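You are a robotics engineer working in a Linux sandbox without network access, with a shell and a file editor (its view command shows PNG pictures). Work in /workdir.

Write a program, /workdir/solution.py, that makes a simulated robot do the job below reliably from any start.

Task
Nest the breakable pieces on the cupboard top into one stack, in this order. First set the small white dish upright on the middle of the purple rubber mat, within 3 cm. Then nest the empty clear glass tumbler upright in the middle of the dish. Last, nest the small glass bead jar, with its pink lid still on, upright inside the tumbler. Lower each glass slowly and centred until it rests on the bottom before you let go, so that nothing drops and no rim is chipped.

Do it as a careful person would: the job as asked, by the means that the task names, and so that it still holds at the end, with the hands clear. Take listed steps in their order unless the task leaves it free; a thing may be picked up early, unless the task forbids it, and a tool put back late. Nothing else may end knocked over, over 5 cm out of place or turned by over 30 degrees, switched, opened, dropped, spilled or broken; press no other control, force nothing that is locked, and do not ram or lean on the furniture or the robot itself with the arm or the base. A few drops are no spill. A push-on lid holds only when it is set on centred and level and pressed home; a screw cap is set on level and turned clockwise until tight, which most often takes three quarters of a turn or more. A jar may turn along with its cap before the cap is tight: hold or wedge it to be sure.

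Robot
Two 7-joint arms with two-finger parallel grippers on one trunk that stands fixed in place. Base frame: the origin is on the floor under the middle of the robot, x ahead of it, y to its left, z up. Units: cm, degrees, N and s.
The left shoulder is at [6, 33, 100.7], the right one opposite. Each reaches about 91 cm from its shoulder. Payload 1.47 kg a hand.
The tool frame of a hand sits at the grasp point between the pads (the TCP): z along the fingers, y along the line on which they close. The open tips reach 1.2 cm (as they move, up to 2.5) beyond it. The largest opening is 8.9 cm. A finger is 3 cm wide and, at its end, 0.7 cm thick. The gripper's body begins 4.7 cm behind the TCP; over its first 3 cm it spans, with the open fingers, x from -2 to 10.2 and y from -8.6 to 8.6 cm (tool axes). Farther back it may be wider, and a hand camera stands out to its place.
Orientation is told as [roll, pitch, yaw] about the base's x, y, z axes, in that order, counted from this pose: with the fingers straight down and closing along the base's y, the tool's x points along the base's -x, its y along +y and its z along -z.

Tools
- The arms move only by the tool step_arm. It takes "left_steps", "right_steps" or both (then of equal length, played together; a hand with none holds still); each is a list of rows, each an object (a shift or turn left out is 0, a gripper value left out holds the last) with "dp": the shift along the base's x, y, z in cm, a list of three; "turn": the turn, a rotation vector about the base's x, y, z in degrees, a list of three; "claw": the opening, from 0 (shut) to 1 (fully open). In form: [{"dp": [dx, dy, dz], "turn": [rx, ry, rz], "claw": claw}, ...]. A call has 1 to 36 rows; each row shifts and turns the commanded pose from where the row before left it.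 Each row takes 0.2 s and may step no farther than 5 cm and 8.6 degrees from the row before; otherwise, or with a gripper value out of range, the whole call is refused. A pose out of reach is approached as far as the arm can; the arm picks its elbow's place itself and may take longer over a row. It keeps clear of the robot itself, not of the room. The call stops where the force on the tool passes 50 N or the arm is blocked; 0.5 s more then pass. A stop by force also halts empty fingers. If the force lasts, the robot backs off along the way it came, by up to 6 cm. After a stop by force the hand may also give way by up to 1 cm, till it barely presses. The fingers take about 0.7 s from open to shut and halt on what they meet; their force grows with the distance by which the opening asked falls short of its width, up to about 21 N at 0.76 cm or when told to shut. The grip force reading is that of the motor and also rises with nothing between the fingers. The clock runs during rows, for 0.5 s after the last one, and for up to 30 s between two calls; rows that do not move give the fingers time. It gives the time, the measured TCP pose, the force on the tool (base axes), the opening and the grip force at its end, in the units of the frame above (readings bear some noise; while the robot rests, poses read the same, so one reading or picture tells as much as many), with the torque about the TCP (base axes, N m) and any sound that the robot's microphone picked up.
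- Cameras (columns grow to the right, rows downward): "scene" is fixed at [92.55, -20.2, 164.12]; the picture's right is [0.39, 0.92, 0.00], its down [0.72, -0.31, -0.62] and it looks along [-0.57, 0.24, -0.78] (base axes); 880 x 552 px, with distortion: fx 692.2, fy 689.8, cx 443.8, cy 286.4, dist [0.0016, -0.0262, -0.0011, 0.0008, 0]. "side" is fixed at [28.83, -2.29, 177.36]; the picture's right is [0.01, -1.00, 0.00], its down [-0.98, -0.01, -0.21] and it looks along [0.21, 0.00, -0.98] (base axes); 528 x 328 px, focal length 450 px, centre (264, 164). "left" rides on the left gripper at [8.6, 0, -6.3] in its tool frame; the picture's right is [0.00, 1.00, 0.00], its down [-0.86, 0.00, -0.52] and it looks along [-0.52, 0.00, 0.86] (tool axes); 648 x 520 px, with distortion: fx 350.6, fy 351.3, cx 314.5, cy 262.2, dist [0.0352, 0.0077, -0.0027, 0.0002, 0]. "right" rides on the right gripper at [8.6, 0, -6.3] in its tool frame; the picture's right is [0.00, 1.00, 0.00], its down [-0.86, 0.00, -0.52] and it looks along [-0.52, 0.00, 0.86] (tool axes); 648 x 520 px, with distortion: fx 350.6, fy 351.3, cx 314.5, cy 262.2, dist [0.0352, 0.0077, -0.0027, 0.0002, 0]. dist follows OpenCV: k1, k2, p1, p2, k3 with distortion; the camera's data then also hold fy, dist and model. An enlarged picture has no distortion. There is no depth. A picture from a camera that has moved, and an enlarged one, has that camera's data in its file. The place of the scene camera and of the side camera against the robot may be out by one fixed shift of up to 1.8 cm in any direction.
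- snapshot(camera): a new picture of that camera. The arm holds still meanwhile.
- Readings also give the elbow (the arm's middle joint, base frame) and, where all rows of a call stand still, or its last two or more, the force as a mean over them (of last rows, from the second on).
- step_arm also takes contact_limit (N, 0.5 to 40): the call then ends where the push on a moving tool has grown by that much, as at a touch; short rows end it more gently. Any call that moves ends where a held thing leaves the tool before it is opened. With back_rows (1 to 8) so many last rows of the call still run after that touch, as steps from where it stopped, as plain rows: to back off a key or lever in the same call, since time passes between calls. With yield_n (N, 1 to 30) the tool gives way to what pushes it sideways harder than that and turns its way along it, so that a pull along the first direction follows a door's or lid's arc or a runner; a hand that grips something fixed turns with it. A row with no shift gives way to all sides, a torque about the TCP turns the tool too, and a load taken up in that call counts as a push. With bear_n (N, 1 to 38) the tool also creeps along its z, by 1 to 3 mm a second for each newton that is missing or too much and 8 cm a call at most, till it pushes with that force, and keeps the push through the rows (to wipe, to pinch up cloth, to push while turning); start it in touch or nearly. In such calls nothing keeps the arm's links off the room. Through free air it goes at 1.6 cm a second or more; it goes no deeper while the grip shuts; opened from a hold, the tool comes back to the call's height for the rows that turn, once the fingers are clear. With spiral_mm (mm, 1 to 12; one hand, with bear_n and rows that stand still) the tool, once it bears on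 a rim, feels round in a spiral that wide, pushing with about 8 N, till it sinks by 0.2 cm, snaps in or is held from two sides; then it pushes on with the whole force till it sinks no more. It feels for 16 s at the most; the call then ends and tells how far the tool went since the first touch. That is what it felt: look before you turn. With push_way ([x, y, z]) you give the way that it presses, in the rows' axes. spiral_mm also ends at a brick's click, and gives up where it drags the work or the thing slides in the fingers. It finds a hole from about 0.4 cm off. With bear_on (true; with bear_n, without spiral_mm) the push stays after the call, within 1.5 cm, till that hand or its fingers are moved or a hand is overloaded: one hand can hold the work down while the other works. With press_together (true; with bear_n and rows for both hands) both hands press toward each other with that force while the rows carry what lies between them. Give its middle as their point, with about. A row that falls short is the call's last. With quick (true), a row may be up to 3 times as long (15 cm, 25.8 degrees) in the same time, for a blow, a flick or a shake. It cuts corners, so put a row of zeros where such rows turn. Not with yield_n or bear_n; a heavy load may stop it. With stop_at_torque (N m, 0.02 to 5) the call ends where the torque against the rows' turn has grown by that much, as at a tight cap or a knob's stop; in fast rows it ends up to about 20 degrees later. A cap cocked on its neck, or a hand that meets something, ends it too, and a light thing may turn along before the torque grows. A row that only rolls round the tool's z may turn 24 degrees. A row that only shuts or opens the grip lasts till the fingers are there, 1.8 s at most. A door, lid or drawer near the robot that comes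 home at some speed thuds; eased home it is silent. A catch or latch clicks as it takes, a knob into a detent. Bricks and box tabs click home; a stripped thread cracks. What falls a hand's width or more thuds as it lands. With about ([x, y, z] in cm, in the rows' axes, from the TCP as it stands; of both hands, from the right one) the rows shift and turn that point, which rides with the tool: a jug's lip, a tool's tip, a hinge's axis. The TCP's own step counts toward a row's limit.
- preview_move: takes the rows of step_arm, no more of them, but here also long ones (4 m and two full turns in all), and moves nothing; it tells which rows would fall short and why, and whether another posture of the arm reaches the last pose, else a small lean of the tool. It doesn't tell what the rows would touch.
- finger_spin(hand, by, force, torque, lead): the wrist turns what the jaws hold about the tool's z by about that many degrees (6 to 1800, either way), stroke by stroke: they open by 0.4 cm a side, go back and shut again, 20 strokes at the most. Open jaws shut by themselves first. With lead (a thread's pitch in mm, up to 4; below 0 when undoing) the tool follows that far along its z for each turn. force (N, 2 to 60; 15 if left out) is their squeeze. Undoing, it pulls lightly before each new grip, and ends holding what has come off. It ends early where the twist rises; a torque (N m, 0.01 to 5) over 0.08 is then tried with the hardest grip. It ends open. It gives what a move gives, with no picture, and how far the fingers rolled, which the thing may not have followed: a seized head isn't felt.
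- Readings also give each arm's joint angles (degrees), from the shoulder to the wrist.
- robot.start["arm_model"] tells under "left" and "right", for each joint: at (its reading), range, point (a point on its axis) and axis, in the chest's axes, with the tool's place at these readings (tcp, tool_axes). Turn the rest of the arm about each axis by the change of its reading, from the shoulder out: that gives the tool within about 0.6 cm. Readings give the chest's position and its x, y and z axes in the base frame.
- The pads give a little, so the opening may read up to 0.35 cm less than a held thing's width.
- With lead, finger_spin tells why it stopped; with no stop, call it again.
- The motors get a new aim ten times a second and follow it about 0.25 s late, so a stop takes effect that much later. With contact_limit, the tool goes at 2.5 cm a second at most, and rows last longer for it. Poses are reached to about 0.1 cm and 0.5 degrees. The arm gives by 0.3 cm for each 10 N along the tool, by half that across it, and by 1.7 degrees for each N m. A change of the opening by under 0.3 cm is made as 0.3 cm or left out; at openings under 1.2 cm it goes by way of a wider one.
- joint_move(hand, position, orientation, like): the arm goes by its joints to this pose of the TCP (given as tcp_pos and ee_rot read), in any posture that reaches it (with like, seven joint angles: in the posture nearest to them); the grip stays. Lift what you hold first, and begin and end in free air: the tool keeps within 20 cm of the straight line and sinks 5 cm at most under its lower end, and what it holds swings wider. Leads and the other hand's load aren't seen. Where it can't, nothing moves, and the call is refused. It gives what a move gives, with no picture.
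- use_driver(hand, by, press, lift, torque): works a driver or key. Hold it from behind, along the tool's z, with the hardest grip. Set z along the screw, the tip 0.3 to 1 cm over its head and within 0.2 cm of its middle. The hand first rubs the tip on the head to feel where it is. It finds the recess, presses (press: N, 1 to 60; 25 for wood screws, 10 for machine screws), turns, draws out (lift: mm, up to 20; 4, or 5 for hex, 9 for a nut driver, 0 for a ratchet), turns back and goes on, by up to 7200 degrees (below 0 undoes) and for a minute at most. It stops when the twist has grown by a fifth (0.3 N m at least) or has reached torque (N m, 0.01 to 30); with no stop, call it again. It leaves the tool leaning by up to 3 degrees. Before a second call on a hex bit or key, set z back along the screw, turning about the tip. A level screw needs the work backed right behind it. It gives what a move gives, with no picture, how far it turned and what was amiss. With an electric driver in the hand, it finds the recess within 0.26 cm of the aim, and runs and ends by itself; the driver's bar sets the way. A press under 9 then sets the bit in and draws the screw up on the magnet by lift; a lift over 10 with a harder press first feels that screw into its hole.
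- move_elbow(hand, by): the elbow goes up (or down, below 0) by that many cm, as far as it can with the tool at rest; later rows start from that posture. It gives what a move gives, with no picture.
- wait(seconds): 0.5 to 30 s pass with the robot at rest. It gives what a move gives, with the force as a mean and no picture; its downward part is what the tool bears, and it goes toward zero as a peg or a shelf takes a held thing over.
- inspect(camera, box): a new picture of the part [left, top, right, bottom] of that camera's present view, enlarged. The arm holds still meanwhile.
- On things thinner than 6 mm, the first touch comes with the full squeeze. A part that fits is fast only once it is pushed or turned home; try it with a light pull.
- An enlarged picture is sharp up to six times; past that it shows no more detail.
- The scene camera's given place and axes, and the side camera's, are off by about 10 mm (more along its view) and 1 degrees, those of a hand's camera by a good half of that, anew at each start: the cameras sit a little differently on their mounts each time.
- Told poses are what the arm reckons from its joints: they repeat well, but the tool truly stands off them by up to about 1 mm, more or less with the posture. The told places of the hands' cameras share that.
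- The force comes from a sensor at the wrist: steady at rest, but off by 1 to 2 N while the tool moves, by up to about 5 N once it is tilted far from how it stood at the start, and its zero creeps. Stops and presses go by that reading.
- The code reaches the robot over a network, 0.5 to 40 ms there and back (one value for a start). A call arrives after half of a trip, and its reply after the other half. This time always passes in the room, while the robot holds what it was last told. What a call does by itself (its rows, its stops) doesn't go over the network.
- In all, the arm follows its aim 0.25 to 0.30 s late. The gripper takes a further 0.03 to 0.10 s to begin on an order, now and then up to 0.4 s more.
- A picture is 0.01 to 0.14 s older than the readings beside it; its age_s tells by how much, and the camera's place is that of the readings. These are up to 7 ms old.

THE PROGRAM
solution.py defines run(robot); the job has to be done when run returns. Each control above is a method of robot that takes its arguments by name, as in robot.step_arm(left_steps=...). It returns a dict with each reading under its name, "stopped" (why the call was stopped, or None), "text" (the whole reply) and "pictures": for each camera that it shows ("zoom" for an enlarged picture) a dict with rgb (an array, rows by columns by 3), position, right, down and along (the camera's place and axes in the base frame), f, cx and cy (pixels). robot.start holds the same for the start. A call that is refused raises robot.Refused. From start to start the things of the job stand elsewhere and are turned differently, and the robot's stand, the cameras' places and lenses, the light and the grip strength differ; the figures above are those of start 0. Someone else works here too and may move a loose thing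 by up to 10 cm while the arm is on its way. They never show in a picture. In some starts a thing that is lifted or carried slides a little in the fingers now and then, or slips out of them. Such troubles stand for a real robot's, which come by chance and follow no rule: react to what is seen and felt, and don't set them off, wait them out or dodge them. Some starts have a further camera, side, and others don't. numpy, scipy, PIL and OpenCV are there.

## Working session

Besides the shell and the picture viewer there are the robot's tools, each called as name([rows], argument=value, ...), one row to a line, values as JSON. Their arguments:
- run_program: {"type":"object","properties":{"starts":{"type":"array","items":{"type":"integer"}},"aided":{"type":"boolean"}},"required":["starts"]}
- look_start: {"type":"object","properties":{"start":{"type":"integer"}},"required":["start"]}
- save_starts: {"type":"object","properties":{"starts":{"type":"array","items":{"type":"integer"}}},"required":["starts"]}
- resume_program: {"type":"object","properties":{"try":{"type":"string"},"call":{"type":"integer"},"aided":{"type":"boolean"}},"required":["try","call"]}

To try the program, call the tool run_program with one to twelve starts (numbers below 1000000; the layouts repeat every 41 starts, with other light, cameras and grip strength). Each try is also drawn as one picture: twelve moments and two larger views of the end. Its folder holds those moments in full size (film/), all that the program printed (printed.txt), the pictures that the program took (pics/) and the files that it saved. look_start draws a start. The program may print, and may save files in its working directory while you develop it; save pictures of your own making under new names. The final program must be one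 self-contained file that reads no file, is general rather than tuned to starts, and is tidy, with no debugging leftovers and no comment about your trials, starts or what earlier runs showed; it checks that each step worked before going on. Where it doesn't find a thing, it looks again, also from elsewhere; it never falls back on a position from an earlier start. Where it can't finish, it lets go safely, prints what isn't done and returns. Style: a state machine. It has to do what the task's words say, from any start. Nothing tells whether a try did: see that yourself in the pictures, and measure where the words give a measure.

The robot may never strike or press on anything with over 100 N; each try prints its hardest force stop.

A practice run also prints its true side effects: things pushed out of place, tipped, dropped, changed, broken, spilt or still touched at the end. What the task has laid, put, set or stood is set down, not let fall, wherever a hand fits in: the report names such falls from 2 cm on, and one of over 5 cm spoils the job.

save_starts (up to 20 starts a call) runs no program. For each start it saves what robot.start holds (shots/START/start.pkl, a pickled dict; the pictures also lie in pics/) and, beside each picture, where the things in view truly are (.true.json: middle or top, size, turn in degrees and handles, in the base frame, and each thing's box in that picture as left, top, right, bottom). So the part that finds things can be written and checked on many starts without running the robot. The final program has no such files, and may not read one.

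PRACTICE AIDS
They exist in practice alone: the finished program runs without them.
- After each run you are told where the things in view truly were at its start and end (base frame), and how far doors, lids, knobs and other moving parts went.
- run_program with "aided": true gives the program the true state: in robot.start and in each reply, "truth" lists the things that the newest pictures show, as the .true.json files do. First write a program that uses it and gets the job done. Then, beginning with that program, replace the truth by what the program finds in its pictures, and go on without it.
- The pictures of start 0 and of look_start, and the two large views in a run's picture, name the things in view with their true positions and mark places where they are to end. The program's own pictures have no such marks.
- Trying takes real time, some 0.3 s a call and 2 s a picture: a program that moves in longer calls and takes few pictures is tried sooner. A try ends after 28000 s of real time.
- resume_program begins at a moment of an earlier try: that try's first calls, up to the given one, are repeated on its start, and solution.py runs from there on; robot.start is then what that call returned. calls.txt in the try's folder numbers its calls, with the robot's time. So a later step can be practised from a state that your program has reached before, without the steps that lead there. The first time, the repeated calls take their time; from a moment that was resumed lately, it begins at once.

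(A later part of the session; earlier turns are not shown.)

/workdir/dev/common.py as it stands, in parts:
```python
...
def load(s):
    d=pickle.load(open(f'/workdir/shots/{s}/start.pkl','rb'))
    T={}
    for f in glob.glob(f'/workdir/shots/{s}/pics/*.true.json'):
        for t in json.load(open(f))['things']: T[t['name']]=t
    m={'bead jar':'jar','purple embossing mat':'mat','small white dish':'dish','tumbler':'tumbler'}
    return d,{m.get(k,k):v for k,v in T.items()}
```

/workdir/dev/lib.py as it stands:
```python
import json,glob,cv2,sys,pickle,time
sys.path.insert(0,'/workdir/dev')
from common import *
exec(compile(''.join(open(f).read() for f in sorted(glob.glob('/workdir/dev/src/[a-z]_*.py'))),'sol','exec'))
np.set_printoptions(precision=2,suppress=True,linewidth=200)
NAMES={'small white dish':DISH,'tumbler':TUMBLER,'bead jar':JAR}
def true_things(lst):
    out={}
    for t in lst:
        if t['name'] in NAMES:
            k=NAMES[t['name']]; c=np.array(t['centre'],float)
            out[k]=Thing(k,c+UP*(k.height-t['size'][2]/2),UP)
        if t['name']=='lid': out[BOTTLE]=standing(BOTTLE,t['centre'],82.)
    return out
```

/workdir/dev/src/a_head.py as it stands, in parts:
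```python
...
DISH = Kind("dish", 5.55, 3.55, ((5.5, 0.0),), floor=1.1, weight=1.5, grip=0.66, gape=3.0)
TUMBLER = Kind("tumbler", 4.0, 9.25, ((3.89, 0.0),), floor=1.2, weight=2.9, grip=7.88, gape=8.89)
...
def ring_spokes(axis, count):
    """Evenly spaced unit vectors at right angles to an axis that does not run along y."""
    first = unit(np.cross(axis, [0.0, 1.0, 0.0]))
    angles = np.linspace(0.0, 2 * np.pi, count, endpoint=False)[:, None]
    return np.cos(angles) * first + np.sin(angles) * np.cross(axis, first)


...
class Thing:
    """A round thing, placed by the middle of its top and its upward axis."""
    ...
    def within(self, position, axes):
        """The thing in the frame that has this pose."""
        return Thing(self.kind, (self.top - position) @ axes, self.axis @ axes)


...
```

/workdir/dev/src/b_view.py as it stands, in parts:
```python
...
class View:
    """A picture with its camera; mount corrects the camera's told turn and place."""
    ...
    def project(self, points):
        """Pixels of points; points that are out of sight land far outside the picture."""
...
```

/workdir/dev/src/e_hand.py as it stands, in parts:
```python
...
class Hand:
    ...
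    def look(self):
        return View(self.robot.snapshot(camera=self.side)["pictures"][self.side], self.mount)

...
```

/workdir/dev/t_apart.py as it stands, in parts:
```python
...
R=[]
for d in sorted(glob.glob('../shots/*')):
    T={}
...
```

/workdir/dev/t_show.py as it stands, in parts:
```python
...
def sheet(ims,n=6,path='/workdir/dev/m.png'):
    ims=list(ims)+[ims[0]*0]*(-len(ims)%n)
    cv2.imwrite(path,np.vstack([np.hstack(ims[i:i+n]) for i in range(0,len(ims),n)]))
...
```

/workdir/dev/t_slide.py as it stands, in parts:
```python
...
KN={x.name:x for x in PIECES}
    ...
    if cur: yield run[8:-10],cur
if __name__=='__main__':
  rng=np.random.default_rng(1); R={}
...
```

View /workdir/dev/m1.png

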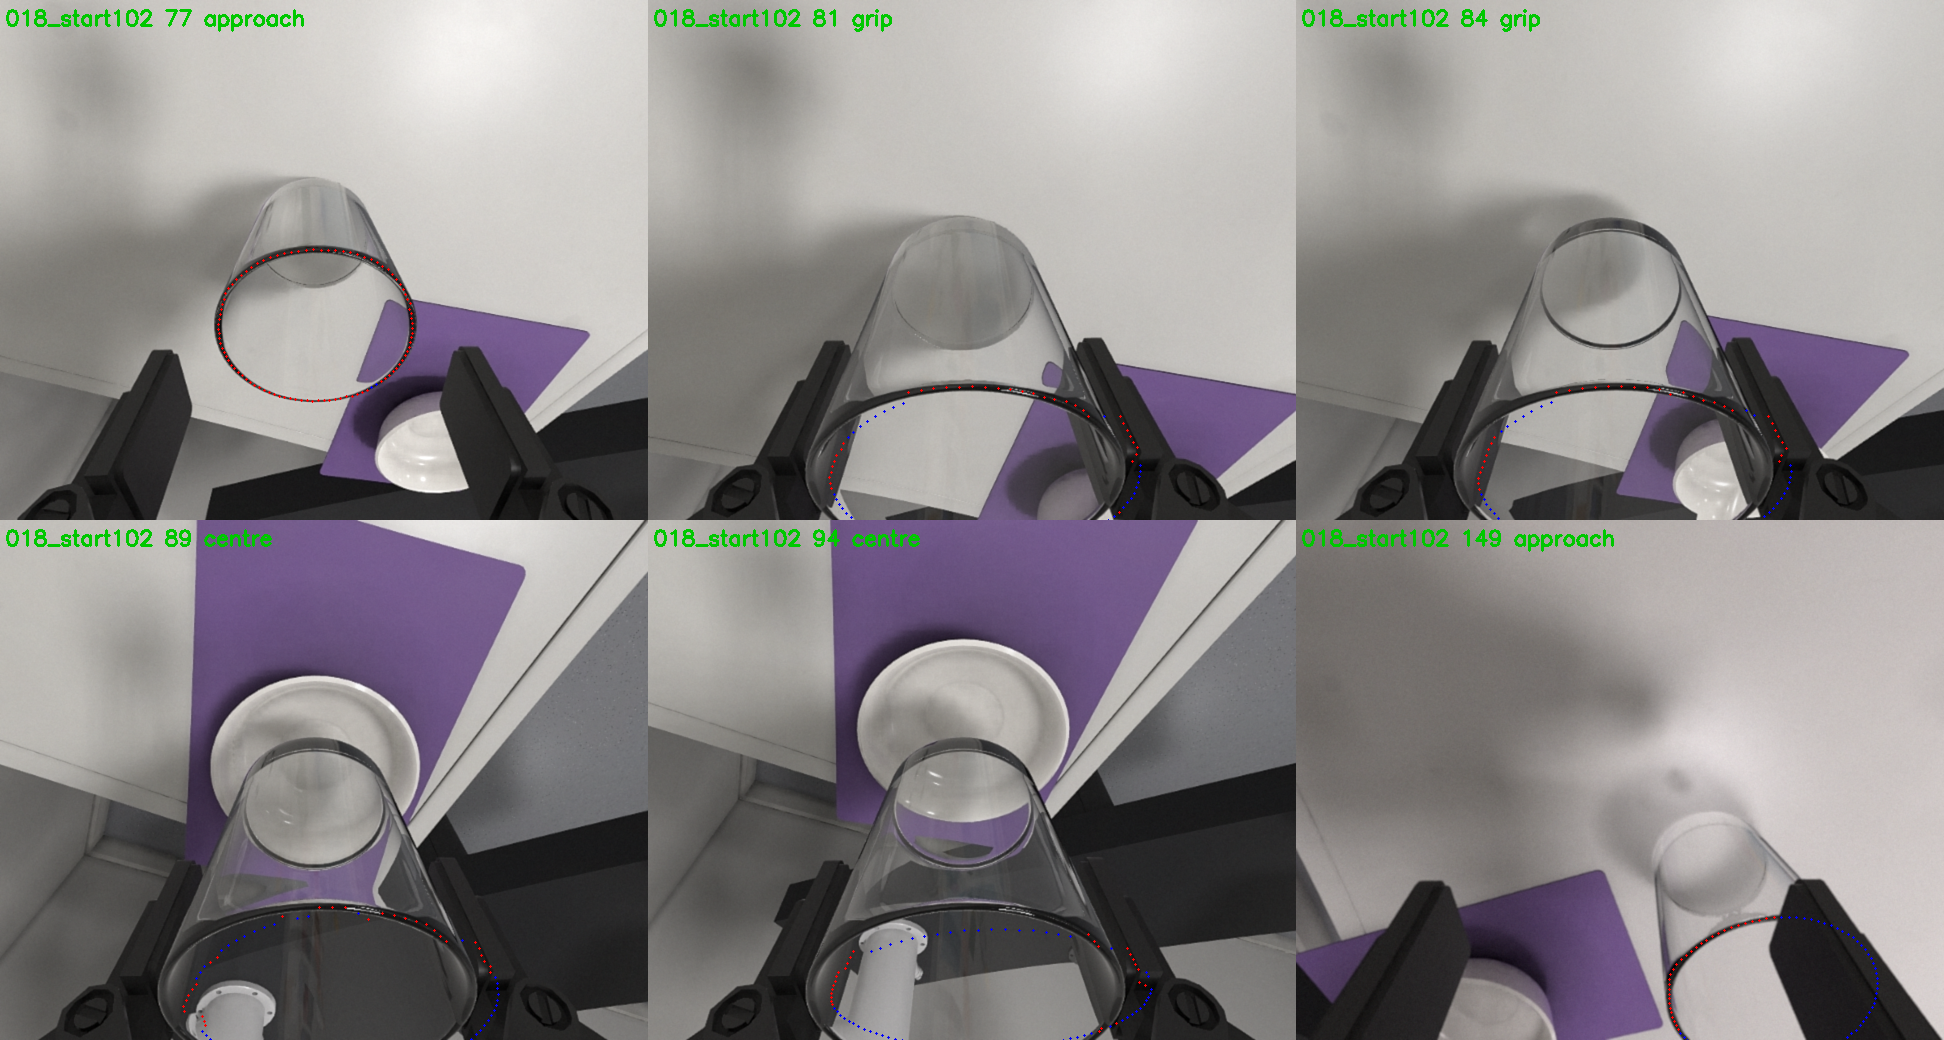

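View /workdir/dev/m2.png

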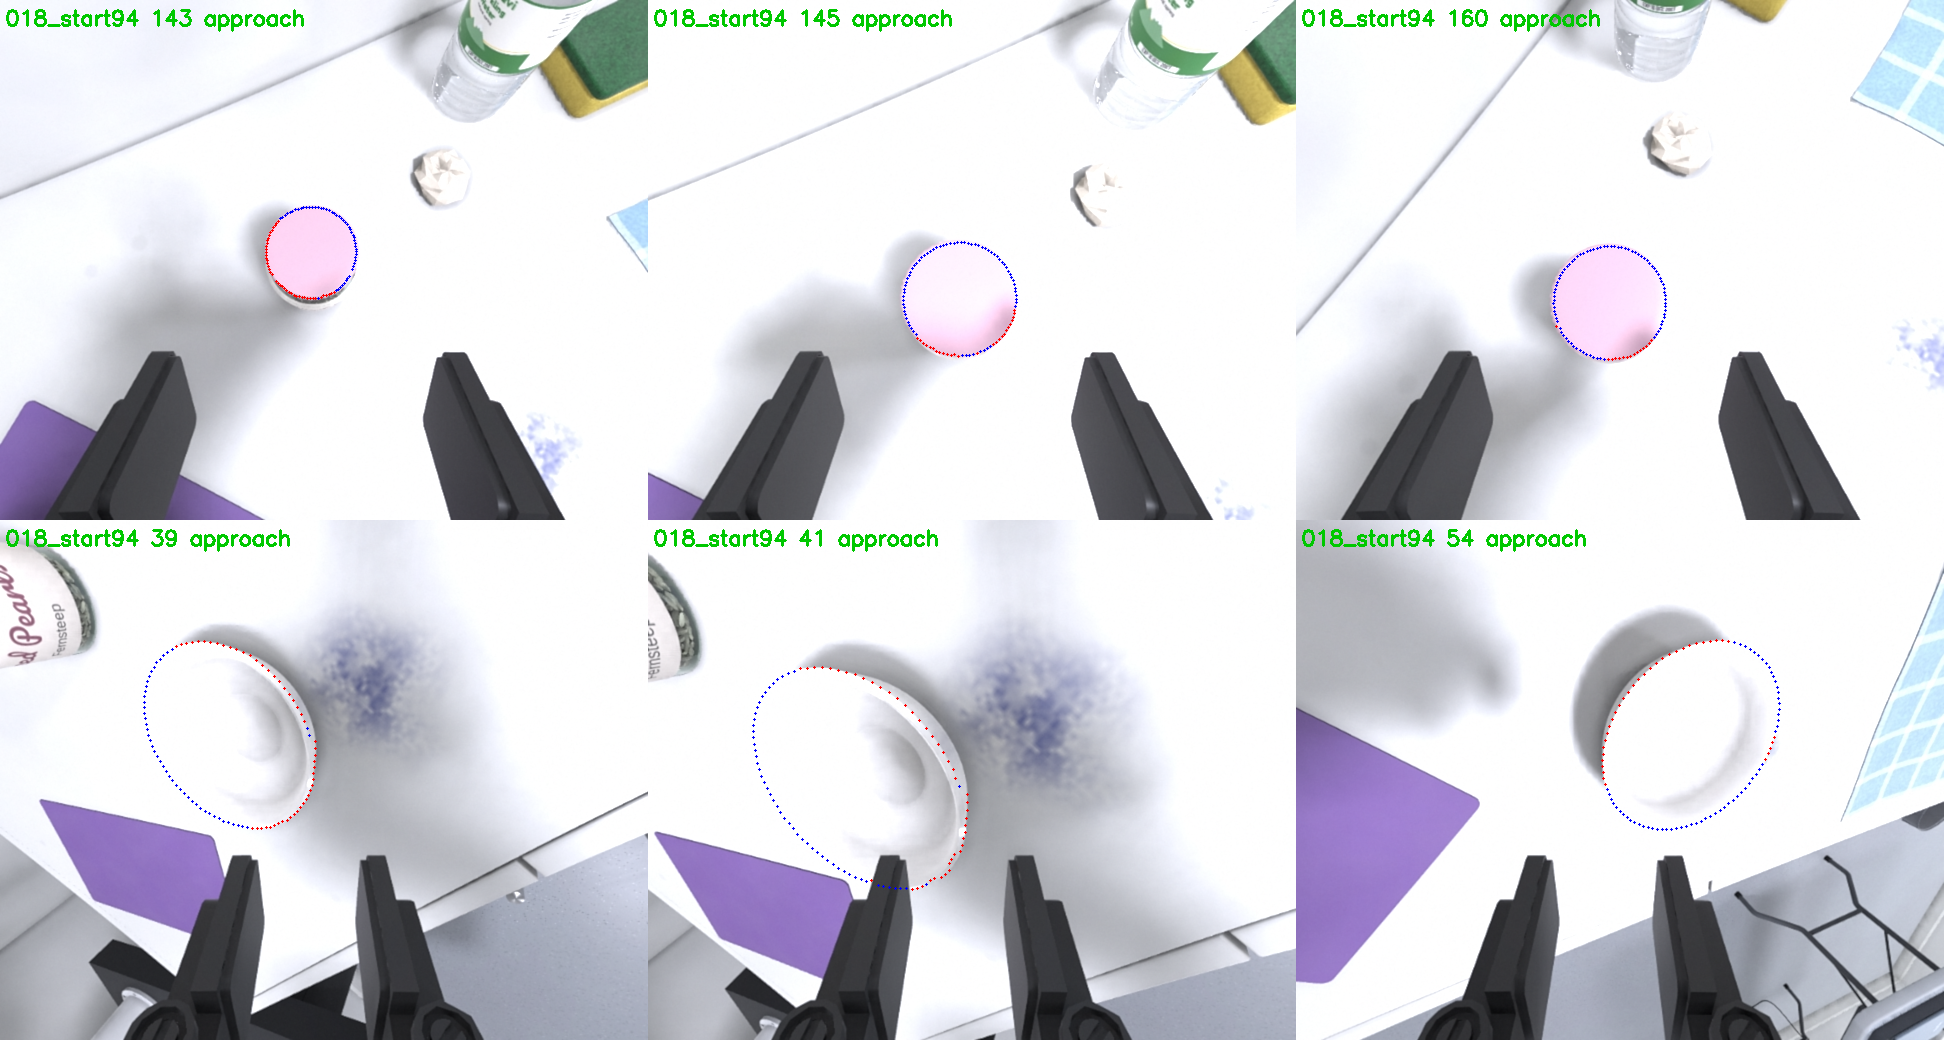

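save_starts(starts=[1000,1001,1002,1003,1004,1005,1006,1007,1008,1009,1010,1011,1012,1013,1014,1015,1016,1017,1018,1019])

```text
shots/1000: start.pkl, pics/000_scene.true.json, pics/000_right.true.json, pics/000_left.true.json, pics/000_side.true.json
shots/1001: start.pkl, pics/000_scene.true.json, pics/000_right.true.json, pics/000_left.true.json, pics/000_side.true.json
shots/1002: start.pkl, pics/000_scene.true.json, pics/000_right.true.json, pics/000_left.true.json, pics/000_side.true.json
shots/1003: start.pkl, pics/000_scene.true.json, pics/000_right.true.json, pics/000_left.true.json, pics/000_side.true.json
shots/1004: start.pkl, pics/000_scene.true.json, pics/000_right.true.json, pics/000_left.true.json, pics/000_side.true.json
shots/1005: start.pkl, pics/000_scene.true.json, pics/000_right.true.json, pics/000_left.true.json, pics/000_side.true.json
shots/1006: start.pkl, pics/000_scene.true.json, pics/000_right.true.json, pics/000_left.true.json, pics/000_side.true.json
shots/1007: start.pkl, pics/000_scene.true.json, pics/000_right.true.json, pics/000_left.true.json, pics/000_side.true.json
shots/1008: start.pkl, pics/000_scene.true.json, pics/000_right.true.json, pics/000_left.true.json, pics/000_side.true.json
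shots/1009: start.pkl, pics/000_scene.true.json, pics/000_right.true.json, pics/000_left.true.json, pics/000_side.true.json
shots/1010: start.pkl, pics/000_scene.true.json, pics/000_right.true.json, pics/000_left.true.json, pics/000_side.true.json
shots/1011: start.pkl, pics/000_scene.true.json, pics/000_right.true.json, pics/000_left.true.json, pics/000_side.true.json
shots/1012: start.pkl, pics/000_scene.true.json, pics/000_right.true.json, pics/000_left.true.json, pics/000_side.true.json
shots/1013: start.pkl, pics/000_scene.true.json, pics/000_right.true.json, pics/000_left.true.json, pics/000_side.true.json
shots/1014: start.pkl, pics/000_scene.true.json, pics/000_right.true.json, pics/000_left.true.json, pics/000_side.true.json
shots/1015: start.pkl, pics/000_scene.true.json, pics/000_right.true.json, pics/000_left.true.json, pics/000_side.true.json
shots/1016: start.pkl, pics/000_scene.true.json, pics/000_right.true.json, pics/000_left.true.json, pics/000_side.true.json
shots/1017: start.pkl, pics/000_scene.true.json, pics/000_right.true.json, pics/000_left.true.json, pics/000_side.true.json
shots/1018: start.pkl, pics/000_scene.true.json, pics/000_right.true.json, pics/000_left.true.json, pics/000_side.true.json
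shots/1019: start.pkl, pics/000_scene.true.json, pics/000_right.true.json, pics/000_left.true.json, pics/000_side.true.json
```

save_starts(starts=[1020,1021,1022,1023,1024,1025,1026,1027,1028,1029,1030,1031,1032,1033,1034,1035,1036,1037,1038,1039])

```text
shots/1020: start.pkl, pics/000_scene.true.json, pics/000_right.true.json, pics/000_left.true.json, pics/000_side.true.json
shots/1021: start.pkl, pics/000_scene.true.json, pics/000_right.true.json, pics/000_left.true.json, pics/000_side.true.json
shots/1022: start.pkl, pics/000_scene.true.json, pics/000_right.true.json, pics/000_left.true.json, pics/000_side.true.json
shots/1023: start.pkl, pics/000_scene.true.json, pics/000_right.true.json, pics/000_left.true.json, pics/000_side.true.json
shots/1024: start.pkl, pics/000_scene.true.json, pics/000_right.true.json, pics/000_left.true.json, pics/000_side.true.json
shots/1025: start.pkl, pics/000_scene.true.json, pics/000_right.true.json, pics/000_left.true.json, pics/000_side.true.json
shots/1026: start.pkl, pics/000_scene.true.json, pics/000_right.true.json, pics/000_left.true.json, pics/000_side.true.json
shots/1027: start.pkl, pics/000_scene.true.json, pics/000_right.true.json, pics/000_left.true.json, pics/000_side.true.json
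shots/1028: start.pkl, pics/000_scene.true.json, pics/000_right.true.json, pics/000_left.true.json, pics/000_side.true.json
shots/1029: start.pkl, pics/000_scene.true.json, pics/000_right.true.json, pics/000_left.true.json, pics/000_side.true.json
shots/1030: start.pkl, pics/000_scene.true.json, pics/000_right.true.json, pics/000_left.true.json, pics/000_side.true.json
shots/1031: start.pkl, pics/000_scene.true.json, pics/000_right.true.json, pics/000_left.true.json, pics/000_side.true.json
shots/1032: start.pkl, pics/000_scene.true.json, pics/000_right.true.json, pics/000_left.true.json, pics/000_side.true.json
shots/1033: start.pkl, pics/000_scene.true.json, pics/000_right.true.json, pics/000_left.true.json, pics/000_side.true.json
shots/1034: start.pkl, pics/000_scene.true.json, pics/000_right.true.json, pics/000_left.true.json, pics/000_side.true.json
shots/1035: start.pkl, pics/000_scene.true.json, pics/000_right.true.json, pics/000_left.true.json, pics/000_side.true.json
shots/1036: start.pkl, pics/000_scene.true.json, pics/000_right.true.json, pics/000_left.true.json, pics/000_side.true.json
shots/1037: start.pkl, pics/000_scene.true.json, pics/000_right.true.json, pics/000_left.true.json, pics/000_side.true.json
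shots/1038: start.pkl, pics/000_scene.true.json, pics/000_right.true.json, pics/000_left.true.json, pics/000_side.true.json
shots/1039: start.pkl, pics/000_scene.true.json, pics/000_right.true.json, pics/000_left.true.json, pics/000_side.true.json
```

save_starts(starts=[1040,1041,1042,1043,1044,1045,1046,1047,1048,1049,1050,1051,1052,1053,1054,1055,1056,1057,1058,1059])

```text
shots/1040: start.pkl, pics/000_scene.true.json, pics/000_right.true.json, pics/000_left.true.json, pics/000_side.true.json
shots/1041: start.pkl, pics/000_scene.true.json, pics/000_right.true.json, pics/000_left.true.json, pics/000_side.true.json
shots/1042: start.pkl, pics/000_scene.true.json, pics/000_right.true.json, pics/000_left.true.json, pics/000_side.true.json
shots/1043: start.pkl, pics/000_scene.true.json, pics/000_right.true.json, pics/000_left.true.json, pics/000_side.true.json
shots/1044: start.pkl, pics/000_scene.true.json, pics/000_right.true.json, pics/000_left.true.json, pics/000_side.true.json
shots/1045: start.pkl, pics/000_scene.true.json, pics/000_right.true.json, pics/000_left.true.json, pics/000_side.true.json
shots/1046: start.pkl, pics/000_scene.true.json, pics/000_right.true.json, pics/000_left.true.json, pics/000_side.true.json
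shots/1047: start.pkl, pics/000_scene.true.json, pics/000_right.true.json, pics/000_left.true.json, pics/000_side.true.json
shots/1048: start.pkl, pics/000_scene.true.json, pics/000_right.true.json, pics/000_left.true.json, pics/000_side.true.json
shots/1049: start.pkl, pics/000_scene.true.json, pics/000_right.true.json, pics/000_left.true.json, pics/000_side.true.json
shots/1050: start.pkl, pics/000_scene.true.json, pics/000_right.true.json, pics/000_left.true.json, pics/000_side.true.json
shots/1051: start.pkl, pics/000_scene.true.json, pics/000_right.true.json, pics/000_left.true.json, pics/000_side.true.json
shots/1052: start.pkl, pics/000_scene.true.json, pics/000_right.true.json, pics/000_left.true.json, pics/000_side.true.json
shots/1053: start.pkl, pics/000_scene.true.json, pics/000_right.true.json, pics/000_left.true.json, pics/000_side.true.json
shots/1054: start.pkl, pics/000_scene.true.json, pics/000_right.true.json, pics/000_left.true.json, pics/000_side.true.json
shots/1055: start.pkl, pics/000_scene.true.json, pics/000_right.true.json, pics/000_left.true.json, pics/000_side.true.json
shots/1056: start.pkl, pics/000_scene.true.json, pics/000_right.true.json, pics/000_left.true.json, pics/000_side.true.json
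shots/1057: start.pkl, pics/000_scene.true.json, pics/000_right.true.json, pics/000_left.true.json, pics/000_side.true.json
shots/1058: start.pkl, pics/000_scene.true.json, pics/000_right.true.json, pics/000_left.true.json, pics/000_side.true.json
shots/1059: start.pkl, pics/000_scene.true.json, pics/000_right.true.json, pics/000_left.true.json, pics/000_side.true.json
```

save_starts(starts=[1060,1061,1062,1063,1064,1065,1066,1067,1068,1069,1070,1071,1072,1073,1074,1075,1076,1077,1078,1079])

```text
shots/1060: start.pkl, pics/000_scene.true.json, pics/000_right.true.json, pics/000_left.true.json, pics/000_side.true.json
shots/1061: start.pkl, pics/000_scene.true.json, pics/000_right.true.json, pics/000_left.true.json, pics/000_side.true.json
shots/1062: start.pkl, pics/000_scene.true.json, pics/000_right.true.json, pics/000_left.true.json, pics/000_side.true.json
shots/1063: start.pkl, pics/000_scene.true.json, pics/000_right.true.json, pics/000_left.true.json, pics/000_side.true.json
shots/1064: start.pkl, pics/000_scene.true.json, pics/000_right.true.json, pics/000_left.true.json, pics/000_side.true.json
shots/1065: start.pkl, pics/000_scene.true.json, pics/000_right.true.json, pics/000_left.true.json, pics/000_side.true.json
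shots/1066: start.pkl, pics/000_scene.true.json, pics/000_right.true.json, pics/000_left.true.json, pics/000_side.true.json
shots/1067: start.pkl, pics/000_scene.true.json, pics/000_right.true.json, pics/000_left.true.json, pics/000_side.true.json
shots/1068: start.pkl, pics/000_scene.true.json, pics/000_right.true.json, pics/000_left.true.json, pics/000_side.true.json
shots/1069: start.pkl, pics/000_scene.true.json, pics/000_right.true.json, pics/000_left.true.json, pics/000_side.true.json
shots/1070: start.pkl, pics/000_scene.true.json, pics/000_right.true.json, pics/000_left.true.json, pics/000_side.true.json
shots/1071: start.pkl, pics/000_scene.true.json, pics/000_right.true.json, pics/000_left.true.json, pics/000_side.true.json
shots/1072: start.pkl, pics/000_scene.true.json, pics/000_right.true.json, pics/000_left.true.json, pics/000_side.true.json
shots/1073: start.pkl, pics/000_scene.true.json, pics/000_right.true.json, pics/000_left.true.json, pics/000_side.true.json
shots/1074: start.pkl, pics/000_scene.true.json, pics/000_right.true.json, pics/000_left.true.json, pics/000_side.true.json
shots/1075: start.pkl, pics/000_scene.true.json, pics/000_right.true.json, pics/000_left.true.json, pics/000_side.true.json
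shots/1076: start.pkl, pics/000_scene.true.json, pics/000_right.true.json, pics/000_left.true.json, pics/000_side.true.json
shots/1077: start.pkl, pics/000_scene.true.json, pics/000_right.true.json, pics/000_left.true.json, pics/000_side.true.json
shots/1078: start.pkl, pics/000_scene.true.json, pics/000_right.true.json, pics/000_left.true.json, pics/000_side.true.json
shots/1079: start.pkl, pics/000_scene.true.json, pics/000_right.true.json, pics/000_left.true.json, pics/000_side.true.json
```

save_starts(starts=[1080,1081,1082,1083,1084,1085,1086,1087,1088,1089,1090,1091,1092,1093,1094,1095,1096,1097,1098,94])

```text
shots/1080: start.pkl, pics/000_scene.true.json, pics/000_right.true.json, pics/000_left.true.json, pics/000_side.true.json
shots/1081: start.pkl, pics/000_scene.true.json, pics/000_right.true.json, pics/000_left.true.json, pics/000_side.true.json
shots/1082: start.pkl, pics/000_scene.true.json, pics/000_right.true.json, pics/000_left.true.json, pics/000_side.true.json
shots/1083: start.pkl, pics/000_scene.true.json, pics/000_right.true.json, pics/000_left.true.json, pics/000_side.true.json
shots/1084: start.pkl, pics/000_scene.true.json, pics/000_right.true.json, pics/000_left.true.json, pics/000_side.true.json
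shots/1085: start.pkl, pics/000_scene.true.json, pics/000_right.true.json, pics/000_left.true.json, pics/000_side.true.json
shots/1086: start.pkl, pics/000_scene.true.json, pics/000_right.true.json, pics/000_left.true.json, pics/000_side.true.json
shots/1087: start.pkl, pics/000_scene.true.json, pics/000_right.true.json, pics/000_left.true.json, pics/000_side.true.json
shots/1088: start.pkl, pics/000_scene.true.json, pics/000_right.true.json, pics/000_left.true.json, pics/000_side.true.json
shots/1089: start.pkl, pics/000_scene.true.json, pics/000_right.true.json, pics/000_left.true.json, pics/000_side.true.json
shots/1090: start.pkl, pics/000_scene.true.json, pics/000_right.true.json, pics/000_left.true.json, pics/000_side.true.json
shots/1091: start.pkl, pics/000_scene.true.json, pics/000_right.true.json, pics/000_left.true.json, pics/000_side.true.json
shots/1092: start.pkl, pics/000_scene.true.json, pics/000_right.true.json, pics/000_left.true.json, pics/000_side.true.json
shots/1093: start.pkl, pics/000_scene.true.json, pics/000_right.true.json, pics/000_left.true.json, pics/000_side.true.json
shots/1094: start.pkl, pics/000_scene.true.json, pics/000_right.true.json, pics/000_left.true.json, pics/000_side.true.json
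shots/1095: start.pkl, pics/000_scene.true.json, pics/000_right.true.json, pics/000_left.true.json, pics/000_side.true.json
shots/1096: start.pkl, pics/000_scene.true.json, pics/000_right.true.json, pics/000_left.true.json, pics/000_side.true.json
shots/1097: start.pkl, pics/000_scene.true.json, pics/000_right.true.json, pics/000_left.true.json, pics/000_side.true.json
shots/1098: start.pkl, pics/000_scene.true.json, pics/000_right.true.json, pics/000_left.true.json, pics/000_side.true.json
shots/94: start.pkl, pics/000_scene.true.json, pics/000_right.true.json, pics/000_left.true.json, pics/000_side.true.json
```

```bash
cd /workdir/dev; cat common.py | head -40; cat > t_expo.py <<'E'
from t_show import *
import os
R=[]
for d in sorted(glob.glob('../shots/*'),key=lambda d:int(d.split('/')[-1])):
    st=pickle.load(open(d+'/start.pkl','rb'))
    for side in('left','right'):
        im=st['pictures'][side]['rgb']; g=im.astype(float).mean(2)
        m=(g>np.percentile(g,70)); col=np.median(im[m],axis=0)
        noise=np.median(np.abs(g-cv2.GaussianBlur(g,(0,0),1.5))[m])*1.5
        R.append((int(d.split('/')[-1]),side,np.percentile(g,90),(im.min(2)>=250).mean(),col,noise,im))
p=np.array([r[2] for r in R]); print(np.percentile(p,[0,1,5,25,50,75,95,99,100]))
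B=sorted(R,key=lambda r:-r[2]-100*r[3])[:12]; D=sorted(R,key=lambda r:r[2])[:6]; N=sorted(R,key=lambda r:-r[5]/r[2])[:6]; C=sorted(R,key=lambda r:-np.ptp(np.log(r[4])))[:6]
ims=[]
for r in B+D+N+C:
    print(r[0],r[1],'%.0f sat %.2f'%r[2:4],r[4],'noise %.1f'%r[5]); im=cv2.resize(r[6][:,:,::-1],(324,260),interpolation=cv2.INTER_AREA); cv2.putText(im,f'{r[0]} {r[1]}',(5,20),0,.6,(0,200,0),2); ims.append(im)
sheet(ims,6)
E
python t_expo.py
```

```text
import pickle, json, glob, os, sys
import numpy as np
def load(s):
    d=pickle.load(open(f'/workdir/shots/{s}/start.pkl','rb'))
    T={}
    for f in glob.glob(f'/workdir/shots/{s}/pics/*.true.json'):
        for t in json.load(open(f))['things']: T[t['name']]=t
    m={'bead jar':'jar','purple embossing mat':'mat','small white dish':'dish','tumbler':'tumbler'}
    return d,{m.get(k,k):v for k,v in T.items()}
[ 81.67 137.42 150.68 173.42 189.   202.58 228.33 241.73 254.67]
94 right 255 sat 0.17 [254. 254. 255.] noise 0.6
1002 right 248 sat 0.04 [230. 238. 252.] noise 0.9
1045 left 242 sat 0.06 [224. 228. 237.] noise 2.1
1053 left 242 sat 0.02 [237. 222. 219.] noise 1.3
1012 left 241 sat 0.02 [243. 230. 215.] noise 2.1
23 right 240 sat 0.00 [229. 237. 236.] noise 2.1
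17 left 238 sat 0.00 [240. 225. 211.] noise 1.0
1028 right 237 sat 0.01 [226. 228. 228.] noise 1.3
1075 left 237 sat 0.00 [209. 219. 231.] noise 0.9
1002 left 233 sat 0.03 [218. 222. 231.] noise 0.8
1087 right 234 sat 0.00 [232. 228. 218.] noise 1.7
25 right 234 sat 0.00 [229. 216. 215.] noise 1.0
1007 right 82 sat 0.00 [70. 72. 73.] noise 2.1
1018 right 123 sat 0.00 [121. 123. 119.] noise 1.3
1052 left 131 sat 0.00 [116. 122. 128.] noise 0.8
1059 right 139 sat 0.00 [144. 137. 127.] noise 1.6
24 right 140 sat 0.00 [115. 122. 129.] noise 2.1
1008 left 141 sat 0.00 [131. 139. 143.] noise 1.4
1007 right 82 sat 0.00 [70. 72. 73.] noise 2.1
1043 right 149 sat 0.00 [122. 122. 126.] noise 2.7
1003 right 158 sat 0.00 [150. 150. 147.] noise 2.6
1077 right 159 sat 0.00 [158. 152. 151.] noise 2.5
1063 right 161 sat 0.00 [138. 139. 138.] noise 2.5
24 right 140 sat 0.00 [115. 122. 129.] noise 2.1
28 right 205 sat 0.00 [150. 178. 200.] noise 2.7
21 right 214 sat 0.00 [158. 179. 192.] noise 1.6
1094 right 192 sat 0.00 [197. 180. 167.] noise 1.4
1074 left 188 sat 0.00 [194. 186. 165.] noise 1.4
1052 right 178 sat 0.00 [137. 147. 161.] noise 1.0
1060 left 187 sat 0.00 [188. 177. 161.] noise 1.7
```

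View /workdir/dev/m.png

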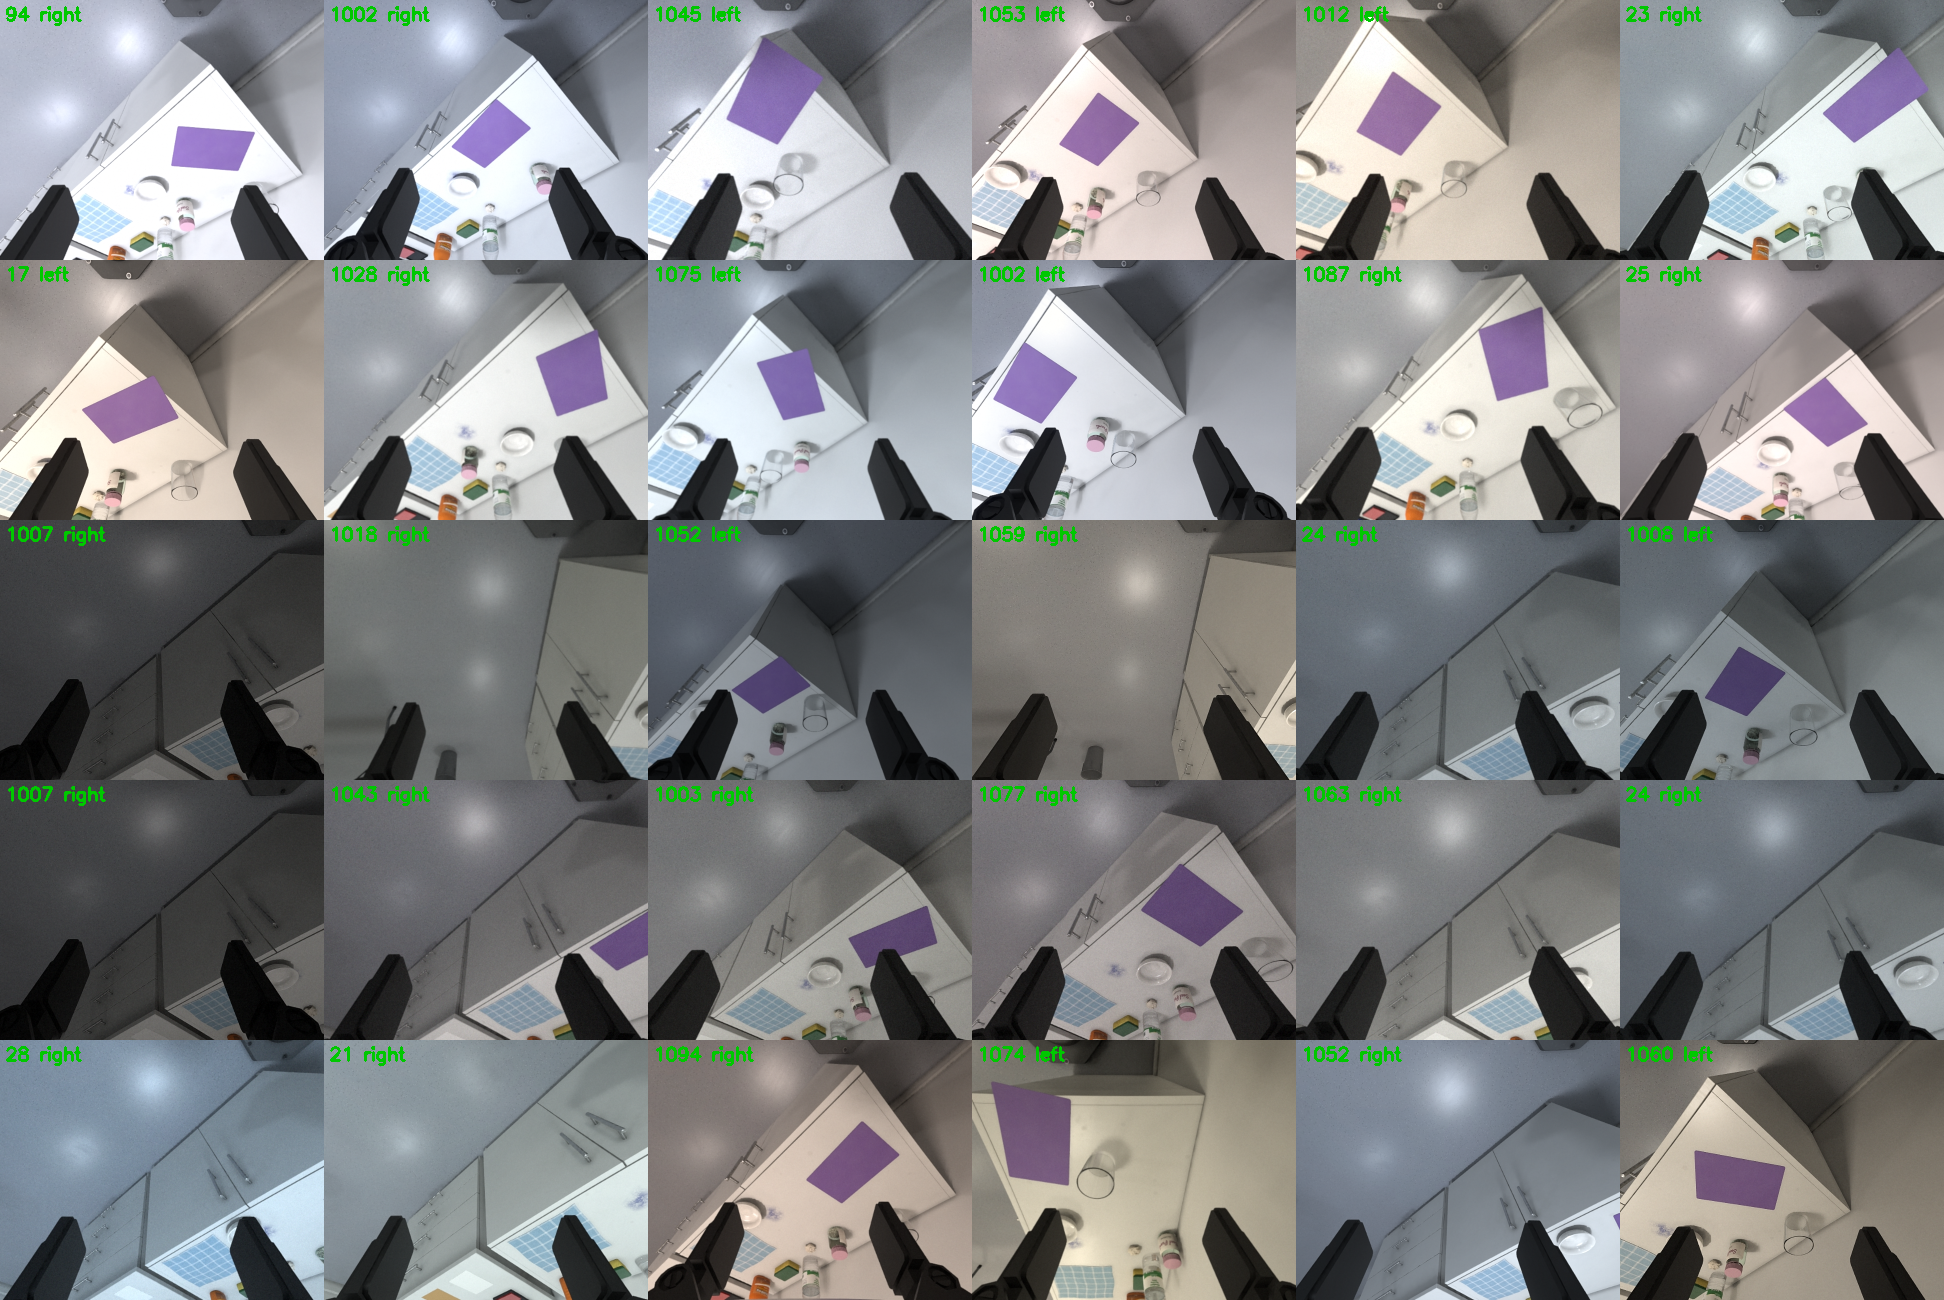

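```bash
cd /workdir/dev; cat t_wall2.py; cat > t_strip.py <<'E'
from t_slide import *
def pairs(pat='../runs/01[45789]*/shots.pkl'):
  for run in sorted(glob.glob(pat)):
    S=pickle.load(open(run,'rb')); cur=None; prev=None
    for s in S:
        if not s['load']:
            if cur: yield run[8:-10],cur
            cur=None
        elif cur is None: cur=([prev] if prev and prev['state']=='grip' else [])+[s]
        elif len(cur)<5: cur.append(s)
        prev=s
    if cur: yield run[8:-10],cur
if __name__=='__main__':
  ims=[]; seen=set()
  for run,Q in pairs():
    k=KN[Q[1]['load'][0]]; s=Q[1]; lean=round(np.degrees(np.arccos(-s['pose'][1][2,2]))/10)*10, s['pose'][1][2,0]>0
    if k is DISH or (k,lean) in seen: continue
    seen.add((k,lean))
    v=View(s['pic'],s['mount']).within(*s['pose']); th=Thing(k,*s['load'][1:]); im=s['pic']['rgb'][:,:,::-1].copy()
    for r,d in (((3.89,0),(3.4,9.25)) if k is TUMBLER else ((2.44,0),(2.5,1.8),(3.0,3.2),(3.0,9.3))):
        for q in v.project(th.top-d*th.axis+r*ring_spokes(th.axis,24)): cv2.circle(im,tuple(np.round(q).astype(int)),1,(0,0,255),-1)
    cv2.putText(im,f"{run} {lean}",(65,145),0,.7,(0,200,0),2); ims.append((k.name,lean,im[120:,100:-100]))
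  sheet([i[2] for i in sorted(ims,key=lambda i:i[:2])],4)
E
python t_strip.py
```

```text
from lib import *
img=np.full((5*200,2*700,3),255,np.uint8)
for i in range(5):
    for d in (-10,0): cv2.line(img,(0,i*200+int((5-d)*10)),(1400,i*200+int((5-d)*10)),(190,190,190),1)
    cv2.line(img,(0,i*200),(1400,i*200),(0,0,0),2)
for i,(s,ang,off) in enumerate(((6,45,80),(17,45,80),(21,45,70),(29,0,70),(31,45,85))):
    out,pics,wall=pickle.load(open(f'/workdir/runs/008_start{s}/survey.pkl','rb'))
    for j,side in enumerate(('left','right')):
        P=[o for o in out if o[0]==side]
        mount,mat,mis=fit_mount([o[2] for o in P if o[1]!='d'],find_mat(View(P[0][2])))
        vs=[View(o[2],mount) for o in P]; t0=time.time()
        w=find_wall(vs,mat,np.array([[6,33,100],[6,-33,100.]]))
        p=np.append(mat[:2],0)+heading(float(ang))*(off-heading(float(ang))[:2]@mat[:2])
        print(s,side,w,'err',w[1]-p@heading(w[0]),time.time()-t0)
        for v,o in zip(vs,P):
            pts,nr=level_edges(v,mat); k=np.abs((nr-ang+90)%180-90)<15
            d=pts[k]@heading(float(ang))-off; t=pts[k]@heading(ang-90.)
            d=np.where(d<-25,d+40,d); m=(d>-15)&(d<5)
            img[(i*200+(5-d[m])*10).astype(int),(j*700+np.clip((t[m]+20)*6,0,699)).astype(int)]=dict(c=(0,0,255),a=(0,160,0),b=(255,0,0),d=(0,0,0))[o[1]]
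cv2.imwrite('m.png',cv2.erode(img,np.ones((2,2))))
```

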